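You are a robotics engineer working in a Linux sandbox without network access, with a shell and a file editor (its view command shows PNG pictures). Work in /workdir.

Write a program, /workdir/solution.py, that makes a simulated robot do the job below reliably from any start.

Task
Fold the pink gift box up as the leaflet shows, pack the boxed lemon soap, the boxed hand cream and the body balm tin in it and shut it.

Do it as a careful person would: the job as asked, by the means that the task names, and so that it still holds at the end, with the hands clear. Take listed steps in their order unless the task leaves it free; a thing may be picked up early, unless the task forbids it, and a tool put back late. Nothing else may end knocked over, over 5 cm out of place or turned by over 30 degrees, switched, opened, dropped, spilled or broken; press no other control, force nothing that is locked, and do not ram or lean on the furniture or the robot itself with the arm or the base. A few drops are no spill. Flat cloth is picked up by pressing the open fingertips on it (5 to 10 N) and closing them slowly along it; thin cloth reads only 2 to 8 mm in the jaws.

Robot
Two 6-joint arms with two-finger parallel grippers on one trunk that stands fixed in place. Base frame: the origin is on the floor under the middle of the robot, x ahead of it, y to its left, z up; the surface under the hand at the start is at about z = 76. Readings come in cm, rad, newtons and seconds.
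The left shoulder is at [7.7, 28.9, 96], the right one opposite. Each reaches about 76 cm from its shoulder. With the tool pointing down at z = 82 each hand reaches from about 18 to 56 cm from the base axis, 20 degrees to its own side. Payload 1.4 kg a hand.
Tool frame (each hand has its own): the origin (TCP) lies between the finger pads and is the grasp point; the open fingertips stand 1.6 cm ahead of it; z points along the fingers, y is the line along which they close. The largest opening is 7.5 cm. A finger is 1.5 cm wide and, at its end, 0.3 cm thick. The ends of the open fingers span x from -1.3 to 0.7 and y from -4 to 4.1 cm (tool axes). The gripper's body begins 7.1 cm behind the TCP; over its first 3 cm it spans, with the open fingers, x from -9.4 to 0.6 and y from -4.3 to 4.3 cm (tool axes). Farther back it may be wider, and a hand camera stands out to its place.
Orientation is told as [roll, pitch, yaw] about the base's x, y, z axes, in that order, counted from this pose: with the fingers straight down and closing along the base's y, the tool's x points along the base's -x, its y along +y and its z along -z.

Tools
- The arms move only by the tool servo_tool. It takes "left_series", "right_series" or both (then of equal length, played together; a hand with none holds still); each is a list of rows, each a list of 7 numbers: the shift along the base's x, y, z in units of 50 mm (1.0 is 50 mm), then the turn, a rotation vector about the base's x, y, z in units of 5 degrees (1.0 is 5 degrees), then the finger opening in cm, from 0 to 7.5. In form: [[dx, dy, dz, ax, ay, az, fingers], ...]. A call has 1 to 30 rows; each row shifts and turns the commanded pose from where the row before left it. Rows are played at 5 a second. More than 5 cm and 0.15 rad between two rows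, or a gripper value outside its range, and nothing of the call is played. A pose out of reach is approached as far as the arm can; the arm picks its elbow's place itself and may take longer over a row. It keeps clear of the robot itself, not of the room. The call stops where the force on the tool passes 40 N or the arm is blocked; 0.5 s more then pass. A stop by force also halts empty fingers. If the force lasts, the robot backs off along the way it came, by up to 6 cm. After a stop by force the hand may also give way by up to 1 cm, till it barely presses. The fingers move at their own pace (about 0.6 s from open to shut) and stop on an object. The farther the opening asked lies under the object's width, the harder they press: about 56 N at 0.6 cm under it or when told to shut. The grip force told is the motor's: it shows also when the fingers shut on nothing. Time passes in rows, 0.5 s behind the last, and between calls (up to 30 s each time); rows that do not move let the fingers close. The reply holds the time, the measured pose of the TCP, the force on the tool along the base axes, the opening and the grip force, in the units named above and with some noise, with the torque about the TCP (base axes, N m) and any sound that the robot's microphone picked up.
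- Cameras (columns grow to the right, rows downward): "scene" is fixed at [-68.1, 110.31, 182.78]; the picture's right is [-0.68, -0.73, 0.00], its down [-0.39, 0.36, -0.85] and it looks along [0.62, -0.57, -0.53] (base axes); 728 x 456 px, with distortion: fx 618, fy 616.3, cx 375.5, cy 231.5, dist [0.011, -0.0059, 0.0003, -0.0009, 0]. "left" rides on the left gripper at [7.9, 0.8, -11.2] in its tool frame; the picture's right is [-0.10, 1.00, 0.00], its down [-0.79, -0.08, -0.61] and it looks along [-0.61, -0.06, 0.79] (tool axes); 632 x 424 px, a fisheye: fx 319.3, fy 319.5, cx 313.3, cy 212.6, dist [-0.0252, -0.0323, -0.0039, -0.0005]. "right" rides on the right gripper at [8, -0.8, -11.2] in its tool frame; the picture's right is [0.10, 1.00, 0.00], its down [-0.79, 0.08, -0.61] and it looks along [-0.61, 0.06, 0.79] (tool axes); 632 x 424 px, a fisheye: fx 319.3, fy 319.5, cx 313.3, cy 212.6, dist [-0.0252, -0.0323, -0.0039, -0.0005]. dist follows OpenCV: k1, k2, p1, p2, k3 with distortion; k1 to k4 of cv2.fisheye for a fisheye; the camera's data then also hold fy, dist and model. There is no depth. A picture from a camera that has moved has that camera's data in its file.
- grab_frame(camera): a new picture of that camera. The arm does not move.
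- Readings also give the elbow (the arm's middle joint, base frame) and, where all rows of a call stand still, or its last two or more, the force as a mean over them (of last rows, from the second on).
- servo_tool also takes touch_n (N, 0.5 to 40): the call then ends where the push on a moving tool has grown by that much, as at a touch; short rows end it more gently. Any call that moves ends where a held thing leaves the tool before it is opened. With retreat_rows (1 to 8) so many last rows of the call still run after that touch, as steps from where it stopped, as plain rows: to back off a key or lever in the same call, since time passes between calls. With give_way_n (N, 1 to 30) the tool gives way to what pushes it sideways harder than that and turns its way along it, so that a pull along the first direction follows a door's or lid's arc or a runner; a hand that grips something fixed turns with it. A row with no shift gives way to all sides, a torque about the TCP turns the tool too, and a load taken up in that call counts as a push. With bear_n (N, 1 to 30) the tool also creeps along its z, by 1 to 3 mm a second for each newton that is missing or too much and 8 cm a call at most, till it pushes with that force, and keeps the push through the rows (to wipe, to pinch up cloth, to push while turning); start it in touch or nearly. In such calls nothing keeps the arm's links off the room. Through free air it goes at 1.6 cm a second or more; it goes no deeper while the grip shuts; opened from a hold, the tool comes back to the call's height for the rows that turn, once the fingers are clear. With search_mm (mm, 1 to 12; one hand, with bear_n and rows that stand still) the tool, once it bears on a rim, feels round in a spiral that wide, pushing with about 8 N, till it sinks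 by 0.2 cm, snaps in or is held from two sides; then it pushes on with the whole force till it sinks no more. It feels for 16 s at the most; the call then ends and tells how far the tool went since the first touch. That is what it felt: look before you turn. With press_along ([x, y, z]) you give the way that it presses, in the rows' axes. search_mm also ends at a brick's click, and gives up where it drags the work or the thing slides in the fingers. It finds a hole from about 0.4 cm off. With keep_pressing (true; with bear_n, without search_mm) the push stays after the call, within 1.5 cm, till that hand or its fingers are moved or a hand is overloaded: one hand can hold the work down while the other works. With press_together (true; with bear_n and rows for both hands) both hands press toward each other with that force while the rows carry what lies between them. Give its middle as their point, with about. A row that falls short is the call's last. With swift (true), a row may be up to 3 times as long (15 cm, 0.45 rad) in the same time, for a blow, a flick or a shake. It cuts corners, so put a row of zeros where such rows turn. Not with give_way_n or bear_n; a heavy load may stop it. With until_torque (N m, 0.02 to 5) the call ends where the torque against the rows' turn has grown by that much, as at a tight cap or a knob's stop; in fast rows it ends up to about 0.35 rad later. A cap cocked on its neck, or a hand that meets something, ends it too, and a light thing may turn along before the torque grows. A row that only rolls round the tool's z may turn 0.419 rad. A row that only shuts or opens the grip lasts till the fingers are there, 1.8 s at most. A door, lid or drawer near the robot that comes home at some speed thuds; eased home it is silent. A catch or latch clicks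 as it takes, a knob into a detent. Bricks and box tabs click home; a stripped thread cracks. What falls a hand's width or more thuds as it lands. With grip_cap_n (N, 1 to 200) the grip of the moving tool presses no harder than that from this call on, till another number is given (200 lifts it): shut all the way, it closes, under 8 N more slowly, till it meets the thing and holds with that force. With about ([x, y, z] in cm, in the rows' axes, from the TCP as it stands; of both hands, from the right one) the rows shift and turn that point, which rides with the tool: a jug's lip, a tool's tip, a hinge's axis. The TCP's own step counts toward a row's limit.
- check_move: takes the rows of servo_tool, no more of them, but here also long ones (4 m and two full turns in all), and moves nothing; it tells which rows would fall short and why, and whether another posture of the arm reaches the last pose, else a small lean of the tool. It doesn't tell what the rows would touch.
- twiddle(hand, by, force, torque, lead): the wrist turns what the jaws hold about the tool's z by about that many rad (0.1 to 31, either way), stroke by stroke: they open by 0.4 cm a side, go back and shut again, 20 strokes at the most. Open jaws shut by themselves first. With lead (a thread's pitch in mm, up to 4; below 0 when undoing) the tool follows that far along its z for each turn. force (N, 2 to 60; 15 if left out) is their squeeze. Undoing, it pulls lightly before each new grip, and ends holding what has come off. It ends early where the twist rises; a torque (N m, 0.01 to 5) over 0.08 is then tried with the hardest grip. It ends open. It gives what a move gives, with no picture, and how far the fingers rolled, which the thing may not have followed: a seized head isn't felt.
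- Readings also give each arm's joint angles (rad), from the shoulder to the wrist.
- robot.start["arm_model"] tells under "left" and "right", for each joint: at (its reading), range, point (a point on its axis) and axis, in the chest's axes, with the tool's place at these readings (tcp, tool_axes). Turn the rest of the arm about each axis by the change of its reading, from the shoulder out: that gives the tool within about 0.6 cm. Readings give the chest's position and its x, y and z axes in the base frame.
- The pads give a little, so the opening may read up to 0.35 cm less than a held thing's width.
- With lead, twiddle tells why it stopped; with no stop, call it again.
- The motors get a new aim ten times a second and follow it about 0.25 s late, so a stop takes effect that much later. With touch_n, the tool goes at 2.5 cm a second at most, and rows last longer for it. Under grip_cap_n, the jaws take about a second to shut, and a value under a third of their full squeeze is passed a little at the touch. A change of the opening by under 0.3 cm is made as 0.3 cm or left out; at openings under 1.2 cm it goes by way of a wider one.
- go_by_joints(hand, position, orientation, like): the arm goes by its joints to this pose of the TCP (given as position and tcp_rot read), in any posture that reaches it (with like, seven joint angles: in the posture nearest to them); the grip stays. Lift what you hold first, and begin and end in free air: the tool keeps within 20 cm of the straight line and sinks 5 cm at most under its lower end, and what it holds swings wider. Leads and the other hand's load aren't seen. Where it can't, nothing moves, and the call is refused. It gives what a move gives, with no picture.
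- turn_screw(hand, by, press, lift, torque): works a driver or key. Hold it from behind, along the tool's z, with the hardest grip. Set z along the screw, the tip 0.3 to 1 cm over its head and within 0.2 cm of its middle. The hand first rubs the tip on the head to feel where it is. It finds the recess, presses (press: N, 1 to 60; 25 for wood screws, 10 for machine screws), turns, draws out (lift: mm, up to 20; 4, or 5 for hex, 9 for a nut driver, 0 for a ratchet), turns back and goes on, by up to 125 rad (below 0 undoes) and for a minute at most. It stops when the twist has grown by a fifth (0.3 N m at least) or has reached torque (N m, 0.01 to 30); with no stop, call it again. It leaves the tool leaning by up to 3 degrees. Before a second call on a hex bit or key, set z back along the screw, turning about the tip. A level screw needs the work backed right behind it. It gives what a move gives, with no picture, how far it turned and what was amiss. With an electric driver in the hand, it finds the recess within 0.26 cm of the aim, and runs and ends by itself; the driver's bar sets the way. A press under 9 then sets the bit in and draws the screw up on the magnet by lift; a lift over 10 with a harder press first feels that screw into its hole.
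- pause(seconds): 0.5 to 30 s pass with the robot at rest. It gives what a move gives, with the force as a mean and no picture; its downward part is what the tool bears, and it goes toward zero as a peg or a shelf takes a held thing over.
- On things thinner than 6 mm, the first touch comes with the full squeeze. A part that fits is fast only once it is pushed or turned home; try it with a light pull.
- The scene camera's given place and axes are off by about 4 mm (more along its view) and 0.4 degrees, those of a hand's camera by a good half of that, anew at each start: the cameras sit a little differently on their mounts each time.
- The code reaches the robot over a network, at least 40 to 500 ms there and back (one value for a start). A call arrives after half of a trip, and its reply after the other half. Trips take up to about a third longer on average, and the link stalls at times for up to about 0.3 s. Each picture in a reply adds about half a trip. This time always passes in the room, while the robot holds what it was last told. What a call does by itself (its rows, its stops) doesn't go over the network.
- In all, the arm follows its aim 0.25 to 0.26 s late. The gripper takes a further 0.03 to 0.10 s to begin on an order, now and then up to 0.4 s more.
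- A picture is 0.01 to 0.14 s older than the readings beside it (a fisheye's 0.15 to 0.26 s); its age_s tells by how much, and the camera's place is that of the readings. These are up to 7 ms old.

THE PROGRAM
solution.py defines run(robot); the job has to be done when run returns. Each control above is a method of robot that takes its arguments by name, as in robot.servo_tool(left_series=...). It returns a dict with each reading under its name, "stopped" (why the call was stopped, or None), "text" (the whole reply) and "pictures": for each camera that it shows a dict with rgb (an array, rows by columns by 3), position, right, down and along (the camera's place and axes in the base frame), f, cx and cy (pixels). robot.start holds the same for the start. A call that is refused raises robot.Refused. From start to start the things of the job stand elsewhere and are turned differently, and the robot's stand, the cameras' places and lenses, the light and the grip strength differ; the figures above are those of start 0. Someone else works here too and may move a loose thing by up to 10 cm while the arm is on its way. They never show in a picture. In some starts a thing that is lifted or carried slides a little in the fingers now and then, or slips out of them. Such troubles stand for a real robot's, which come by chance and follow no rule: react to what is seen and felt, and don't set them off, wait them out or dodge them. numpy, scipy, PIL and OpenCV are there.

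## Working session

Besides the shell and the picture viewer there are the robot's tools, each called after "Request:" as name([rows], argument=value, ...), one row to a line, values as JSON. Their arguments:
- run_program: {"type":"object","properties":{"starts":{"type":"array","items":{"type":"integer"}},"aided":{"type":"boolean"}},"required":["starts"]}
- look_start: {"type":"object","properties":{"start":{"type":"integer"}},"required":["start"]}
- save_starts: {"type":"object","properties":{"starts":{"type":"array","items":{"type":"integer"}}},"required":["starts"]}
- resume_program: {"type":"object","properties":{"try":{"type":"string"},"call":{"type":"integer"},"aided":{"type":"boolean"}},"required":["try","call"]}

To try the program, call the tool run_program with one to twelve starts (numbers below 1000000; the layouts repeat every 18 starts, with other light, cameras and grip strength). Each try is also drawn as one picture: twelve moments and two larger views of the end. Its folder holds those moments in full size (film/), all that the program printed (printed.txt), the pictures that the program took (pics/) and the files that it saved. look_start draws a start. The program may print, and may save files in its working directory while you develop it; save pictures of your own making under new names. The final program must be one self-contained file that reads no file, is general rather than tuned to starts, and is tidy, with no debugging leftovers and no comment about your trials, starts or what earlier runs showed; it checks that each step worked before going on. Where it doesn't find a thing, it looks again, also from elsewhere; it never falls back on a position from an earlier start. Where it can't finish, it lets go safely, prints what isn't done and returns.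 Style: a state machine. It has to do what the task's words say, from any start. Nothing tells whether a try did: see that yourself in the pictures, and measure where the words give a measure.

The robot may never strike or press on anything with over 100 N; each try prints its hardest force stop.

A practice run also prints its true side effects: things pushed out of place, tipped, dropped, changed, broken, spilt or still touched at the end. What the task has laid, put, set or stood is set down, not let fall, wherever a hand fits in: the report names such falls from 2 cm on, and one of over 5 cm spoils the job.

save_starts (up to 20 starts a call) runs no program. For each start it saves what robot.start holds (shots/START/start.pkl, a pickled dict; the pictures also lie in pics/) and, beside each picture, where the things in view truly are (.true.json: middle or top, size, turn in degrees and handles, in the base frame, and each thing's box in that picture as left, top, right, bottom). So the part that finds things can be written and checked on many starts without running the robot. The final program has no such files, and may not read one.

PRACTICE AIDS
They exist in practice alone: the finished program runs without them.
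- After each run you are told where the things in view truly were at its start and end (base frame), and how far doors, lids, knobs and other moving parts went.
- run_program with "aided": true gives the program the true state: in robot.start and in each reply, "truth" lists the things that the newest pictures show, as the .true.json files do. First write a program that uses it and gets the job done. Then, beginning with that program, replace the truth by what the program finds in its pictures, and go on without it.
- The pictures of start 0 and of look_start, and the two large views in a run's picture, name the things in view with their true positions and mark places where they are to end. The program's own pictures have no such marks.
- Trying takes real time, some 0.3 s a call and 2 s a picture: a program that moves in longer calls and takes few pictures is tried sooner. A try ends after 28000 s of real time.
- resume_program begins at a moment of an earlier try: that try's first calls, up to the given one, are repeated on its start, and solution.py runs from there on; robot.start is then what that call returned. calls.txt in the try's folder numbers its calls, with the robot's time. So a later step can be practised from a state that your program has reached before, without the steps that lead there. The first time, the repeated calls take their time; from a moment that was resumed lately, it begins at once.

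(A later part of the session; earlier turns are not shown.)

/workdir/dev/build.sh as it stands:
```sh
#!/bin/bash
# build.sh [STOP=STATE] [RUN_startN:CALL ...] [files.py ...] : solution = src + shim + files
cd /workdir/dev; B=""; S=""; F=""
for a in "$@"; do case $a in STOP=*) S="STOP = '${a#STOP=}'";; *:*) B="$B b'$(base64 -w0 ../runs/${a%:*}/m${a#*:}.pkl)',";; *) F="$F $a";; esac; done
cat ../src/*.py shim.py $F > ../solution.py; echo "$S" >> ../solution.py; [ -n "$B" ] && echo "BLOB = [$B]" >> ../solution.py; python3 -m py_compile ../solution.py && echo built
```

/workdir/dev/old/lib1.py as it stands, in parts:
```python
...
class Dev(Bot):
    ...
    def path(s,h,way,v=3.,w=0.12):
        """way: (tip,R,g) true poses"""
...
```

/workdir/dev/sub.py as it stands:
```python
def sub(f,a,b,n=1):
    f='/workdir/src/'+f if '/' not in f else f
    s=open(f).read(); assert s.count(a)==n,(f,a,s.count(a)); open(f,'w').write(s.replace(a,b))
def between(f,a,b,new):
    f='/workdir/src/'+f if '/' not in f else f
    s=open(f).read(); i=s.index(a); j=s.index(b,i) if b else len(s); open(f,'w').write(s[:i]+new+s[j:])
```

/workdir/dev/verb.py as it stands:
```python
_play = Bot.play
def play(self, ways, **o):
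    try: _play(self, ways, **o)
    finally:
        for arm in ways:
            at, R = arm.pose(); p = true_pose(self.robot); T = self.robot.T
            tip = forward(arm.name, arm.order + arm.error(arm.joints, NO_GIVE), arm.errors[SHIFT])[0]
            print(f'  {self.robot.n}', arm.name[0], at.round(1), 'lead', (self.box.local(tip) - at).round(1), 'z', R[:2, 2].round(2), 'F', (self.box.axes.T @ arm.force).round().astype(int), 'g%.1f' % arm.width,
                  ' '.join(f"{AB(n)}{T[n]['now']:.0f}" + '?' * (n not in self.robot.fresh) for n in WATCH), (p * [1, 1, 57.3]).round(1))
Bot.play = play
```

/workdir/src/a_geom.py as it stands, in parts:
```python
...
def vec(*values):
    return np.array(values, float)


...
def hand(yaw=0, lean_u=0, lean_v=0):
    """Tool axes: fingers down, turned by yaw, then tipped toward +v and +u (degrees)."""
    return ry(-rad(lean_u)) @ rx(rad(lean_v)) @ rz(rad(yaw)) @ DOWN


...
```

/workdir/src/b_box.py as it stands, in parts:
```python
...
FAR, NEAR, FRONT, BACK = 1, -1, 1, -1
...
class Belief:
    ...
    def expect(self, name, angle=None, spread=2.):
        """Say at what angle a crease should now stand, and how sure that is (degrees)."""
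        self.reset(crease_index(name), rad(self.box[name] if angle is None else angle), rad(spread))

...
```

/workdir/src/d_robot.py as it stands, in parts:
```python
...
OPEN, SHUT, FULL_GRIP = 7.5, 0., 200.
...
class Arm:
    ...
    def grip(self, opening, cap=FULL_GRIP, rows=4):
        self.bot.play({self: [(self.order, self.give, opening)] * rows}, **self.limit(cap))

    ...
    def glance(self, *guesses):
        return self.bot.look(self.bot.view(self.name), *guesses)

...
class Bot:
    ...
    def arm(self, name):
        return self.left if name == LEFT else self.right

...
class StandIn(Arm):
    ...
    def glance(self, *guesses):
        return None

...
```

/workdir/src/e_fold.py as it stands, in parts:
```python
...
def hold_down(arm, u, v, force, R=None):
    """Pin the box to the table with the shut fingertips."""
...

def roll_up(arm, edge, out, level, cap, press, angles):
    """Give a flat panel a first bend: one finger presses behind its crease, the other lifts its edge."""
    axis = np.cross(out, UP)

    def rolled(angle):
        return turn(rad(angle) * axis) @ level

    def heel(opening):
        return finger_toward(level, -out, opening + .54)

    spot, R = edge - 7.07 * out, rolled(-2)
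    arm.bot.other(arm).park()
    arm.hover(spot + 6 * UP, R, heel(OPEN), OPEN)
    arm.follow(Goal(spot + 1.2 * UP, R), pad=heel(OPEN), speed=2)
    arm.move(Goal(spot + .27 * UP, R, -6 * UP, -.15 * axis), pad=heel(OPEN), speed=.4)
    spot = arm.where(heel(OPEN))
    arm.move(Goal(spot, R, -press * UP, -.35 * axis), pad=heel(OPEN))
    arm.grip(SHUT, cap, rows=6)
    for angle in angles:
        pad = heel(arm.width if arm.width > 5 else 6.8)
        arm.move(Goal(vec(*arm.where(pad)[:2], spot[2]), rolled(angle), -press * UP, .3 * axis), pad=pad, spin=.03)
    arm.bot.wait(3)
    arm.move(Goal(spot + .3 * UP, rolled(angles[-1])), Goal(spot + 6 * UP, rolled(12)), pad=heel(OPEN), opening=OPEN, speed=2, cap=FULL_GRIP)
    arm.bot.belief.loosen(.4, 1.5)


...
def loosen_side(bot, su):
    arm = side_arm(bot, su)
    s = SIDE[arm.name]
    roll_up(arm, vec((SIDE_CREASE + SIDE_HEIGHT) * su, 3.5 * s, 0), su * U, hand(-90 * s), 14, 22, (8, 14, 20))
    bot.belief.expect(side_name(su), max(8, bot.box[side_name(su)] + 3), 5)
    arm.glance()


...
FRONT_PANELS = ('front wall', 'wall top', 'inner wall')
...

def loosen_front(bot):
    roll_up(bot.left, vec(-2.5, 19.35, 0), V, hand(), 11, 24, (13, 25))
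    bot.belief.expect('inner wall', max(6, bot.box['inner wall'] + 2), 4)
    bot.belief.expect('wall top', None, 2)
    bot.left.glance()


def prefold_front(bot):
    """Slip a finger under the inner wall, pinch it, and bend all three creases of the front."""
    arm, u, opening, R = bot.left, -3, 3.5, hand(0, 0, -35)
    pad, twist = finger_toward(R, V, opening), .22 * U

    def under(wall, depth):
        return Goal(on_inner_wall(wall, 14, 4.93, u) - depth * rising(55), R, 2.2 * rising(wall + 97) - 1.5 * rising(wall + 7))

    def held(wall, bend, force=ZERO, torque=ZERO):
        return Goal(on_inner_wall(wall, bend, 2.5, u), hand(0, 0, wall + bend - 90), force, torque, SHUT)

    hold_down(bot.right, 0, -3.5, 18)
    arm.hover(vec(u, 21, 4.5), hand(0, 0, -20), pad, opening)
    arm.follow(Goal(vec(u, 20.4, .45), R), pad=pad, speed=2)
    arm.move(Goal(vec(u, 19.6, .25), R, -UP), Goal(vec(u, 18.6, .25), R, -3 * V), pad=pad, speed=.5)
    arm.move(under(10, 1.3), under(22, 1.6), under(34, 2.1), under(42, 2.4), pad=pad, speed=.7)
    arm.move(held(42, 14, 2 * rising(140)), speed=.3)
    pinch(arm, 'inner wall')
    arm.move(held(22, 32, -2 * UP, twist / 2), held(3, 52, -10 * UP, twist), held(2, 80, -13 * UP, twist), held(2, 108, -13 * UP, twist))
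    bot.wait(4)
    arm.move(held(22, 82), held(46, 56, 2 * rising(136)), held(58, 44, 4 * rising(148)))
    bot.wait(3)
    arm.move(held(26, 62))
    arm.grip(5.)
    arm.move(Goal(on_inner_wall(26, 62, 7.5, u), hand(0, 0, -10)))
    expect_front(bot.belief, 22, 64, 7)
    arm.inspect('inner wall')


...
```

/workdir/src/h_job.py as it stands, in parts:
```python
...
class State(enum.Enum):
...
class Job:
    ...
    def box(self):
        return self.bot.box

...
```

Request:
resume_program(try="066_start27", call=368, aided=true)

```text
start 27: the program ran to its end; ended at 741 s after 13 calls; force stops 0; side effects: none; picture: runs/067_start27/film.png
truly, at the start (base frame, cm): pink gift box middle [26.3, 5.5, 76.1], turned -175.0 degrees; boxed lemon soap middle [49.7, -7.5, 78.3], turned 83.0 degrees; pink gift box inside top [26.3, 5.3, 76.3], turned -175.0 degrees; boxed hand cream middle [52.0, 6.3, 78.3], turned 83.0 degrees; body balm tin middle [54.0, 18.7, 78.2], turned 81.0 degrees; pink gift box left front ear middle [37.0, 17.7, 76.1], turned to -0.0 degrees (shut 90.0, open 0.0); pink gift box wall top middle [25.1, 19.5, 76.1], turned to -0.0 degrees (shut 90.0, open 0.0); pink gift box front wall middle [25.3, 16.7, 76.1], turned to -0.0 degrees (shut 90.0, open 0.0); pink gift box inner wall middle [24.9, 22.4, 76.1], turned to -0.0 degrees (shut 90.0, open 0.0); pink gift box back wall middle [27.2, -5.7, 76.1], turned to -0.0 degrees (shut 90.0, open 0.0); pink gift box lid middle [28.1, -16.4, 76.1], turned to 0.0 degrees (shut 90.0, open 0.0); pink gift box left side middle [38.0, 6.5, 76.1], turned to 0.0 degrees (shut 90.0, open 0.0); pink gift box right back ear middle [15.6, -6.6, 76.1], turned to 0.0 degrees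 (shut 90.0, open 0.0); pink gift box left back ear middle [38.9, -4.7, 76.1], turned to 0.0 degrees (shut 90.0, open 0.0); pink gift box right lid wing middle [17.5, -17.6, 76.1], turned to 0.0 degrees (shut 90.0, open 0.0); pink gift box left lid wing middle [38.8, -15.8, 76.1], turned to 0.0 degrees (shut 90.0, open 0.0)
truly, at the end (base frame, cm): pink gift box middle [33.1, -9.0, 76.2], turned -180.0 degrees; boxed lemon soap middle [51.7, -7.4, 78.3], turned 90.0 degrees; pink gift box inside top [33.1, -9.2, 76.3], turned -180.0 degrees; boxed hand cream middle [52.9, 6.4, 78.3], turned 86.0 degrees; body balm tin middle [54.2, 18.8, 78.2], turned 84.0 degrees; pink gift box inner wall middle [33.1, 7.9, 76.2], turned to -0.9 degrees (shut 90.0, open 0.0); pink gift box wall top middle [33.1, 5.1, 76.2], turned to 1.2 degrees (shut 90.0, open 0.0); pink gift box right front ear middle [26.5, -0.5, 79.1], turned to 85.8 degrees (shut 90.0, open 0.0); pink gift box front wall middle [33.1, 2.2, 76.2], turned to -0.0 degrees (shut 90.0, open 0.0); pink gift box left front ear middle [39.6, -0.5, 79.0], turned to 85.8 degrees (shut 90.0, open 0.0); pink gift box right side middle [23.6, -9.0, 78.7], turned to 82.0 degrees (shut 90.0, open 0.0); pink gift box left side middle [42.5, -9.0, 78.7], turned to 83.9 degrees (shut 90.0, open 0.0); pink gift box lid flap middle [33.2, -41.2, 76.2], turned to 0.0 degrees (shut 90.0, open 0.0); pink gift box lid middle [33.1, -30.9, 76.1], turned to 0.0 degrees (shut 90.0, open 0.0); gift board middle [52.8, 4.9, 76.5], turned 84.0 degrees; pink gift box right back ear middle [26.4, -17.5, 79.1], turned to 86.2 degrees (shut 90.0, open 0.0)
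truly, parts that move: pink gift box left front ear turns from 90 (shut) to 0 (open) degrees: -0 at the start, -18.7 to 149.2 on the way, 85.8 at the end; pink gift box wall top turns from 90 (shut) to 0 (open) degrees: -0 at the start, -0 to 14.3 on the way, 1.2 at the end; pink gift box front wall turns from 90 (shut) to 0 (open) degrees: -0 at the start, -0.8 to 0.5 on the way, -0 at the end; pink gift box inner wall turns from 90 (shut) to 0 (open) degrees: -0 at the start, -0.9 to 13.9 on the way, -0.9 at the end; pink gift box back wall turns from 90 (shut) to 0 (open) degrees: -0 at the start, -2.1 to 0.8 on the way, 0 at the end; pink gift box lid turns from 90 (shut) to 0 (open) degrees: 0 at the start, -0.3 to 1.7 on the way, 0 at the end; pink gift box left side turns from 90 (shut) to 0 (open) degrees: 0 at the start, 0 to 143 on the way, 83.9 at the end; pink gift box right back ear turns from 90 (shut) to 0 (open) degrees: 0 at the start, -10.3 to 149.4 on the way, 86.2 at the end
```

```bash
cd /workdir; cut -c1-135 runs/067_start27/log.txt
```

```text
> loosen_front @368 t712
  369 l [-3.4 16.6  5.7] lead [ 1.  -0.3  0.2] z [-0.02 -0.07] F [ 2 -2  0] g7.5 wt1 iw0 [33.2 -9.8  0. ]
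  look@370 l 172/215 s1 e[-0.2 -0.2  0. ] 
  371 l [-2.2 16.2  1.6] lead [ 0.7 -0.2 -0.5] z [ 0.02 -0.05] F [0 1 1] g7.5 wt1 iw0 [33.2 -9.8  0. ]
  372 l [-2.8 16.6  0.9] lead [ 1.  -0.4 -0.3] z [-0.01 -0.03] F [1 1 0] g7.5 wt1 iw0 [33.2 -9.8  0. ]
  373 l [-2.4 16.2  1. ] lead [ 0.9 -0.3 -0.3] z [ 0.   -0.03] F [-1  1  0] g7.5 wt1 iw0 [33.2 -9.8  0. ]
  374 l [-2.8 16.7  0.3] lead [-0.1  0.6 -1.3] z [ 0.02 -0.06] F [ 1 -1  8] g7.5 wt1 iw0 [33.2 -9.8  0. ]
  375 l [-2.9 16.8  0.3] lead [-1.4  4.4 -4.3] z [ 0.03 -0.06] F [ 1 -6 23] g7.5 wt1 iw0 [33.2 -9.8  0. ]
  376 l [-2.9 17.3  0.2] lead [-1.4  3.9 -4.3] z [ 0.03 -0.05] F [ 0 -2 24] g5.9 wt1 iw0 [33.1 -9.   0. ]
  377 l [-2.9 17.   0.9] lead [-0.3  2.5 -4.5] z [0.02 0.15] F [ 0  0 22] g5.5 wt7 iw7 [33.1 -9.   0. ]
  378 l [-3.  17.   1.6] lead [ 1.  -1.  -6.1] z [0.01 0.37] F [ 0  2 24] g5.5 wt14 iw14 [33.1 -9.   0. ]
  380 l [-3.6 17.   7.1] lead [ 0.9 -0.4  0.2] z [-0.01  0.18] F [ 2 -2 -1] g7.5 wt1 iw-1 [33.1 -9.   0. ]
  look@381 l 130/152 s5 e[-0.3 -0.3 -0. ] iw3/-1
  = wt1 Fs84 Ffe86 Fbe87? Ns82 Nfe86 Nbe86 [33.1 -9.   0. ]
END FRONT_WALL calls 381 sim 740 real 22 wt1 Fs84 Ffe86 Fbe87? Ns82 Nfe86 Nbe86
```

```bash
cd /workdir/dev; cat > /tmp/p.py <<'E'
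import sys; sys.path.insert(0,'/workdir/dev')
from sub import *
f='e_fold.py'
sub(f,'''def roll_up(arm, edge, out, level, cap, press, angles):
    """Give a flat panel a first bend: one finger presses behind its crease, the other lifts its edge."""''',
'''def roll_up(arm, edge, out, level, cap, press, angles, span=None):
    """Give a flat panel a first bend: one finger presses behind its crease, the other lifts its edge.

    With a span, the pressing finger is first drawn up to that distance from the edge.
    """''')
sub(f,"""    arm.grip(SHUT, cap, rows=6)
    for angle in angles:
        pad = heel(arm.width if arm.width > 5 else 6.8)
""","""    if span:
        arm.grip(span, 22)
    arm.grip(span - .6 if span else SHUT, cap, rows=6)
    for angle in angles:
        pad = heel(arm.width if arm.width > 4 else 6.8)
""")
between(f,"def loosen_front","def prefold_front",'''def loosen_front(bot):
    roll_up(bot.right, vec(-2.5, 19.35, 0), V, hand(), 11, 22, (14, 28), span=5.15)
    bot.belief.expect('inner wall', max(6, bot.box['inner wall'] + 2), 4)
    bot.belief.expect('wall top', None, 1)
    bot.right.glance()


''')
E
python3 /tmp/p.py; cat > e38.py <<'E'
def main(job):
    global WATCH
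    bot = job.bot
    if job.state is State.FRONT_WALL:
        WATCH = [*FRONT_PANELS[1:], 'far front ear']; loosen_front(bot)
    elif job.state is State.EARS:
        WATCH = []; hold_down(bot.right, 0, -11, 20)
    else:
        WATCH = ['near side']; loosen_side(bot, NEAR)
E
./build.sh 066_start27:368 066_start30:91 066_start29:181 verb.py e38.py
```

```text
built
```

Request:
resume_program(try="066_start27", call=368, aided=true)

```text
start 27: the program ran to its end; ended at 753 s after 14 calls; force stops 0; side effects: none; picture: runs/068_start27/film.png
truly, at the start (base frame, cm): pink gift box middle [26.3, 5.5, 76.1], turned -175.0 degrees; boxed lemon soap middle [49.7, -7.5, 78.3], turned 83.0 degrees; pink gift box inside top [26.3, 5.3, 76.3], turned -175.0 degrees; boxed hand cream middle [52.0, 6.3, 78.3], turned 83.0 degrees; body balm tin middle [54.0, 18.7, 78.2], turned 81.0 degrees; pink gift box left front ear middle [37.0, 17.7, 76.1], turned to -0.0 degrees (shut 90.0, open 0.0); pink gift box wall top middle [25.1, 19.5, 76.1], turned to -0.0 degrees (shut 90.0, open 0.0); pink gift box front wall middle [25.3, 16.7, 76.1], turned to -0.0 degrees (shut 90.0, open 0.0); pink gift box inner wall middle [24.9, 22.4, 76.1], turned to -0.0 degrees (shut 90.0, open 0.0); pink gift box back wall middle [27.2, -5.7, 76.1], turned to -0.0 degrees (shut 90.0, open 0.0); pink gift box lid middle [28.1, -16.4, 76.1], turned to 0.0 degrees (shut 90.0, open 0.0); pink gift box left side middle [38.0, 6.5, 76.1], turned to 0.0 degrees (shut 90.0, open 0.0); pink gift box right back ear middle [15.6, -6.6, 76.1], turned to 0.0 degrees (shut 90.0, open 0.0); pink gift box left back ear middle [38.9, -4.7, 76.1], turned to 0.0 degrees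 (shut 90.0, open 0.0); pink gift box right lid wing middle [17.5, -17.6, 76.1], turned to 0.0 degrees (shut 90.0, open 0.0); pink gift box left lid wing middle [38.8, -15.8, 76.1], turned to 0.0 degrees (shut 90.0, open 0.0)
truly, at the end (base frame, cm): pink gift box middle [33.1, -10.7, 76.2], turned -179.0 degrees; boxed lemon soap middle [51.7, -7.4, 78.3], turned 90.0 degrees; pink gift box inside top [33.1, -10.9, 76.3], turned -179.0 degrees; boxed hand cream middle [52.9, 6.4, 78.3], turned 86.0 degrees; body balm tin middle [54.2, 18.8, 78.2], turned 84.0 degrees; pink gift box inner wall middle [32.9, 6.3, 76.3], turned to -1.0 degrees (shut 90.0, open 0.0); pink gift box wall top middle [32.9, 3.4, 76.2], turned to 3.2 degrees (shut 90.0, open 0.0); pink gift box front wall middle [33.0, 0.5, 76.2], turned to -0.0 degrees (shut 90.0, open 0.0); pink gift box right front ear middle [26.4, -2.2, 79.1], turned to 85.7 degrees (shut 90.0, open 0.0); pink gift box left front ear middle [39.5, -2.1, 79.0], turned to 86.3 degrees (shut 90.0, open 0.0); pink gift box right side middle [23.6, -10.8, 78.7], turned to 82.0 degrees (shut 90.0, open 0.0); pink gift box left side middle [42.5, -10.6, 78.7], turned to 84.2 degrees (shut 90.0, open 0.0); gift board middle [52.8, 4.9, 76.5], turned 84.0 degrees; pink gift box right back ear middle [26.5, -19.3, 79.1], turned to 85.9 degrees (shut 90.0, open 0.0); pink gift box left back ear middle [39.8, -19.1, 79.0], turned to 86.5 degrees (shut 90.0, open 0.0); pink gift box back wall middle [33.2, -21.9, 76.1], turned to 0.0 degrees (shut 90.0, open 0.0)
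truly, parts that move: pink gift box left front ear turns from 90 (shut) to 0 (open) degrees: -0 at the start, -0 to 86.3 on the way, 86.3 at the end; pink gift box wall top turns from 90 (shut) to 0 (open) degrees: -0 at the start, -0 to 11.4 on the way, 3.2 at the end; pink gift box front wall turns from 90 (shut) to 0 (open) degrees: -0 at the start, -0.1 to -0 on the way, -0 at the end; pink gift box inner wall turns from 90 (shut) to 0 (open) degrees: -0 at the start, -1.1 to 10.6 on the way, -1 at the end; pink gift box back wall turns from 90 (shut) to 0 (open) degrees: -0 at the start, -0.1 to -0 on the way, 0 at the end; pink gift box lid turns from 90 (shut) to 0 (open) degrees: 0 at the start, -0.1 to 0 on the way, -0.1 at the end; pink gift box left side turns from 90 (shut) to 0 (open) degrees: 0 at the start, 0 to 84.9 on the way, 84.2 at the end; pink gift box right back ear turns from 90 (shut) to 0 (open) degrees: 0 at the start, 0 to 86.3 on the way, 85.9 at the end
```

Request:
resume_program(try="066_start30", call=91, aided=true)

```text
start 30: the program ran to its end; ended at 250 s after 14 calls; force stops 0; side effects: none; picture: runs/069_start30/film.png
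truly, at the start (base frame, cm): pink gift box middle [33.8, -4.4, 76.1], turned 158.0 degrees; boxed lemon soap middle [54.6, -5.2, 78.3], turned -90.0 degrees; pink gift box inside top [33.7, -4.5, 76.3], turned 158.0 degrees; boxed hand cream middle [54.1, -19.2, 78.3], turned -90.0 degrees; body balm tin middle [53.6, -31.7, 78.2], turned -92.0 degrees; pink gift box right front ear middle [27.3, 10.5, 76.1], turned to -0.0 degrees (shut 90.0, open 0.0); pink gift box right side middle [23.0, 0.1, 76.1], turned to 0.0 degrees (shut 90.0, open 0.0); pink gift box front wall middle [38.1, 6.0, 76.1], turned to -0.0 degrees (shut 90.0, open 0.0); pink gift box wall top middle [39.2, 8.7, 76.1], turned to -0.0 degrees (shut 90.0, open 0.0); pink gift box lid middle [25.5, -24.6, 76.1], turned to 0.0 degrees (shut 90.0, open 0.0); pink gift box left lid wing middle [35.2, -29.0, 76.1], turned to 0.0 degrees (shut 90.0, open 0.0); pink gift box inner wall middle [40.3, 11.3, 76.1], turned to -0.0 degrees (shut 90.0, open 0.0); pink gift box back wall middle [29.5, -14.8, 76.1], turned to -0.0 degrees (shut 90.0, open 0.0); pink gift box left back ear middle [40.4, -19.2, 76.1], turned to 0.0 degrees (shut 90.0, open 0.0); pink gift box lid flap middle [21.6, -34.1, 76.1], turned to 0.0 degrees (shut 90.0, open 0.0); pink gift box right back ear middle [18.7, -10.2, 76.1], turned to 0.0 degrees (shut 90.0, open 0.0)
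truly, at the end (base frame, cm): pink gift box middle [37.2, -7.5, 76.1], turned 172.0 degrees; boxed lemon soap middle [54.8, -5.2, 78.3], turned -91.0 degrees; pink gift box inside top [37.2, -7.6, 76.3], turned 172.0 degrees; boxed hand cream middle [54.2, -19.2, 78.3], turned -91.0 degrees; body balm tin middle [53.6, -31.7, 78.2], turned -93.0 degrees; pink gift box right side middle [25.7, -5.8, 76.3], turned to 3.0 degrees (shut 90.0, open 0.0); pink gift box right front ear middle [27.3, 5.3, 76.3], turned to 0.2 degrees (shut 90.0, open 0.0); pink gift box front wall middle [38.9, 3.6, 76.2], turned to 0.2 degrees (shut 90.0, open 0.0); pink gift box wall top middle [39.3, 6.5, 76.2], turned to -0.0 degrees (shut 90.0, open 0.0); pink gift box right back ear middle [24.1, -16.9, 76.3], turned to 0.5 degrees (shut 90.0, open 0.0); pink gift box inner wall middle [39.7, 9.3, 76.2], turned to 0.0 degrees (shut 90.0, open 0.0); pink gift box back wall middle [35.6, -18.6, 76.2], turned to 0.0 degrees (shut 90.0, open 0.0); pink gift box left side middle [46.5, -8.8, 78.7], turned to 85.0 degrees (shut 90.0, open 0.0); pink gift box left front ear middle [48.6, 2.2, 78.6], turned to -10.4 degrees (shut 90.0, open 0.0); pink gift box lid flap middle [32.6, -39.3, 76.2], turned to 0.0 degrees (shut 90.0, open 0.0); pink gift box lid middle [34.1, -29.2, 76.2], turned to -0.0 degrees (shut 90.0, open 0.0)
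truly, parts that move: pink gift box right front ear turns from 90 (shut) to 0 (open) degrees: -0 at the start, -0 to 0.2 on the way, 0.2 at the end; pink gift box right side turns from 90 (shut) to 0 (open) degrees: 0 at the start, 0 to 13.6 on the way, 3 at the end; pink gift box front wall turns from 90 (shut) to 0 (open) degrees: -0 at the start, -0 to 0.4 on the way, 0.2 at the end; pink gift box wall top turns from 90 (shut) to 0 (open) degrees: -0 at the start, -0.1 to -0 on the way, -0 at the end; pink gift box lid turns from 90 (shut) to 0 (open) degrees: 0 at the start, -0.2 to 0 on the way, -0 at the end; pink gift box left lid wing turns from 90 (shut) to 0 (open) degrees: 0 at the start, 0 to 0.1 on the way, 0.1 at the end; pink gift box inner wall turns from 90 (shut) to 0 (open) degrees: -0 at the start, -0 to -0 on the way, 0 at the end; pink gift box back wall turns from 90 (shut) to 0 (open) degrees: -0 at the start, -0 to 0.4 on the way, 0 at the end
```

```bash
cd /workdir; cut -c1-135 runs/068_start27/log.txt runs/069_start30/log.txt | grep -v "^  File\|^    "
```

```text
> loosen_front @368 t712
  369 l [-9.6 31.  20.1] lead [ 0.5 -0.1 -0.1] z [-0.01 -0.04] F [ 1 -1  1] g4.0 wt1 iw0 Ffe86? [33.2 -9.8  0. ]
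  370 r [-2.4 16.2  6.3] lead [-0.1  0.1 -0.5] z [ 0.   -0.03] F [-3 -4  0] g7.5 wt1 iw0 Ffe86 [33.2 -9.8  0. ]
  look@371 r 118/141 s6 e[-0.3 -0.1 -0.1] 
  372 r [-2.3 16.6  1.4] lead [-0.4 -0.3 -0.8] z [ 0.01 -0.02] F [0 0 1] g7.5 wt1 iw0 Ffe86 [33.2 -9.8  0. ]
  373 r [-2.5 16.3  0.9] lead [-0.4 -0.3 -0.7] z [ 0.   -0.03] F [ 0 -1  1] g7.5 wt1 iw0 Ffe86 [33.2 -9.8  0. ]
  374 r [-2.5 16.1  0.2] lead [-0.1 -0.3 -1.9] z [-0.   -0.04] F [0 0 7] g7.5 wt1 iw0 Ffe86 [33.2 -9.8  0. ]
  375 r [-2.6 16.1  0.3] lead [-0.1 -1.5 -6.5] z [-0.   -0.03] F [ 2  3 22] g7.5 wt1 iw0 Ffe86 [33.2 -9.8  0. ]
  376 r [-2.5 15.8  0.3] lead [-0.2 -1.2 -6.4] z [ 0.   -0.04] F [ 1 -1 22] g6.8 wt1 iw0 Ffe86 [33.2 -9.6  0. ]
  377 r [-2.6 16.   0.3] lead [-0.1 -1.4 -6.5] z [ 0.01 -0.04] F [ 1  0 22] g6.6 wt1 iw0 Ffe86 [33.2 -9.6  0. ]
  378 r [-2.4 15.9  1.2] lead [-1.6 -3.7 -5.9] z [0.01 0.24] F [ 0  0 22] g6.5 wt11 iw11 Ffe86 [33.2 -9.6  0. ]
  379 r [-2.2 16.1  1.6] lead [-3.  -6.7 -6.2] z [0.03 0.47] F [-2  1 20] g4.7 wt3 iw-1 Ffe82 [ 33.2 -10.    0. ]
  381 r [-2.3 16.1  7.9] lead [-0.2 -0.1 -0.7] z [0.01 0.23] F [1 0 0] g7.5 wt3 iw-1 Ffe86 [ 33.1 -10.7   1. ]
  look@382 r 86/110 s9 e[-0.4 -0.2 -0.8] wt0/3 iw3/-1
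  = wt3 iw-1 Fs84 Ffe86 Fbe86 Ns82 Nfe86 Nbe86 [ 33.1 -10.7   1. ]
END FRONT_WALL calls 382 sim 753 real 34 wt3 iw-1 Fs84 Ffe86 Fbe86 Ns82 Nfe86 Nbe86
> loosen_side -1 @91 t210
  92 r [ -0.9 -30.9  20.8] lead [-0.3  0.   0.2] z [-0. -0.] F [ 3 -1  1] g4.0 Ns0? [38.2 -7.6 -9. ]
  93 l [-11.4   3.7   6.1] lead [ 0.1 -0.2 -0.3] z [ 0.02 -0.  ] F [0 0 0] g7.5 Ns0 [38.2 -7.6 -9. ]
  look@94 l 75/110 s8 e[-0.  -0.1 -0.6] 
  95 l [-11.    3.    1.4] lead [-0.2  0.3 -0.6] z [ 0.04 -0.01] F [ 0 -1  0] g7.5 Ns0 [38.2 -7.6 -9. ]
  96 l [-11.3   3.5   1. ] lead [-0.1  0.3 -0.5] z [0.04 0.  ] F [ 0 -1  0] g7.5 Ns0 [38.2 -7.6 -9. ]
  97 l [-11.4   3.6   0.4] lead [-0.8  0.3 -1.8] z [0.03 0.  ] F [0 0 9] g7.5 Ns0 [38.2 -7.6 -9. ]
  98 l [-11.3   3.4   0.5] lead [-4.5  2.1 -5.5] z [ 0.03 -0.  ] F [ 0 -1 22] g7.5 Ns0 [38.2 -7.6 -9. ]
  99 l [-11.    3.4   0.5] lead [-4.8  2.1 -5.5] z [ 0.04 -0.  ] F [-1  0 22] g6.5 Ns0 [38.  -7.5 -9. ]
  100 l [-11.    3.5   1.1] lead [-3.9  1.1 -5.8] z [-0.14  0.01] F [ 1 -2 22] g6.4 Ns14 [38.  -7.5 -9. ]
  101 l [-10.1   3.2   0.8] lead [-3.3  0.9 -5.6] z [-0.22 -0.02] F [ 3  1 21] g2.6 Ns3 [37.6 -7.5 -9. ]
  102 l [-9.3  3.2  0.5] lead [-2.   0.1 -5.6] z [-0.33 -0.01] F [ 2  1 17] g0.0 Ns3 [37.2 -7.5 -8. ]
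  104 l [-11.3   3.7   7. ] lead [-0.1 -0.1  0.3] z [-0.22  0.01] F [ 1 -2  0] g7.5 Ns3 [37.2 -7.5 -8. ]
  look@105 l 89/104 s7 e[ 0.1  0.1 -0.7] Ns8/3
  = Fs85 Ffe-10 Fbe-10? Ns3 [37.2 -7.5 -8. ]
END SIDES calls 105 sim 249 real 31 Fs85 Ffe-10 Fbe-10? Ns3
```

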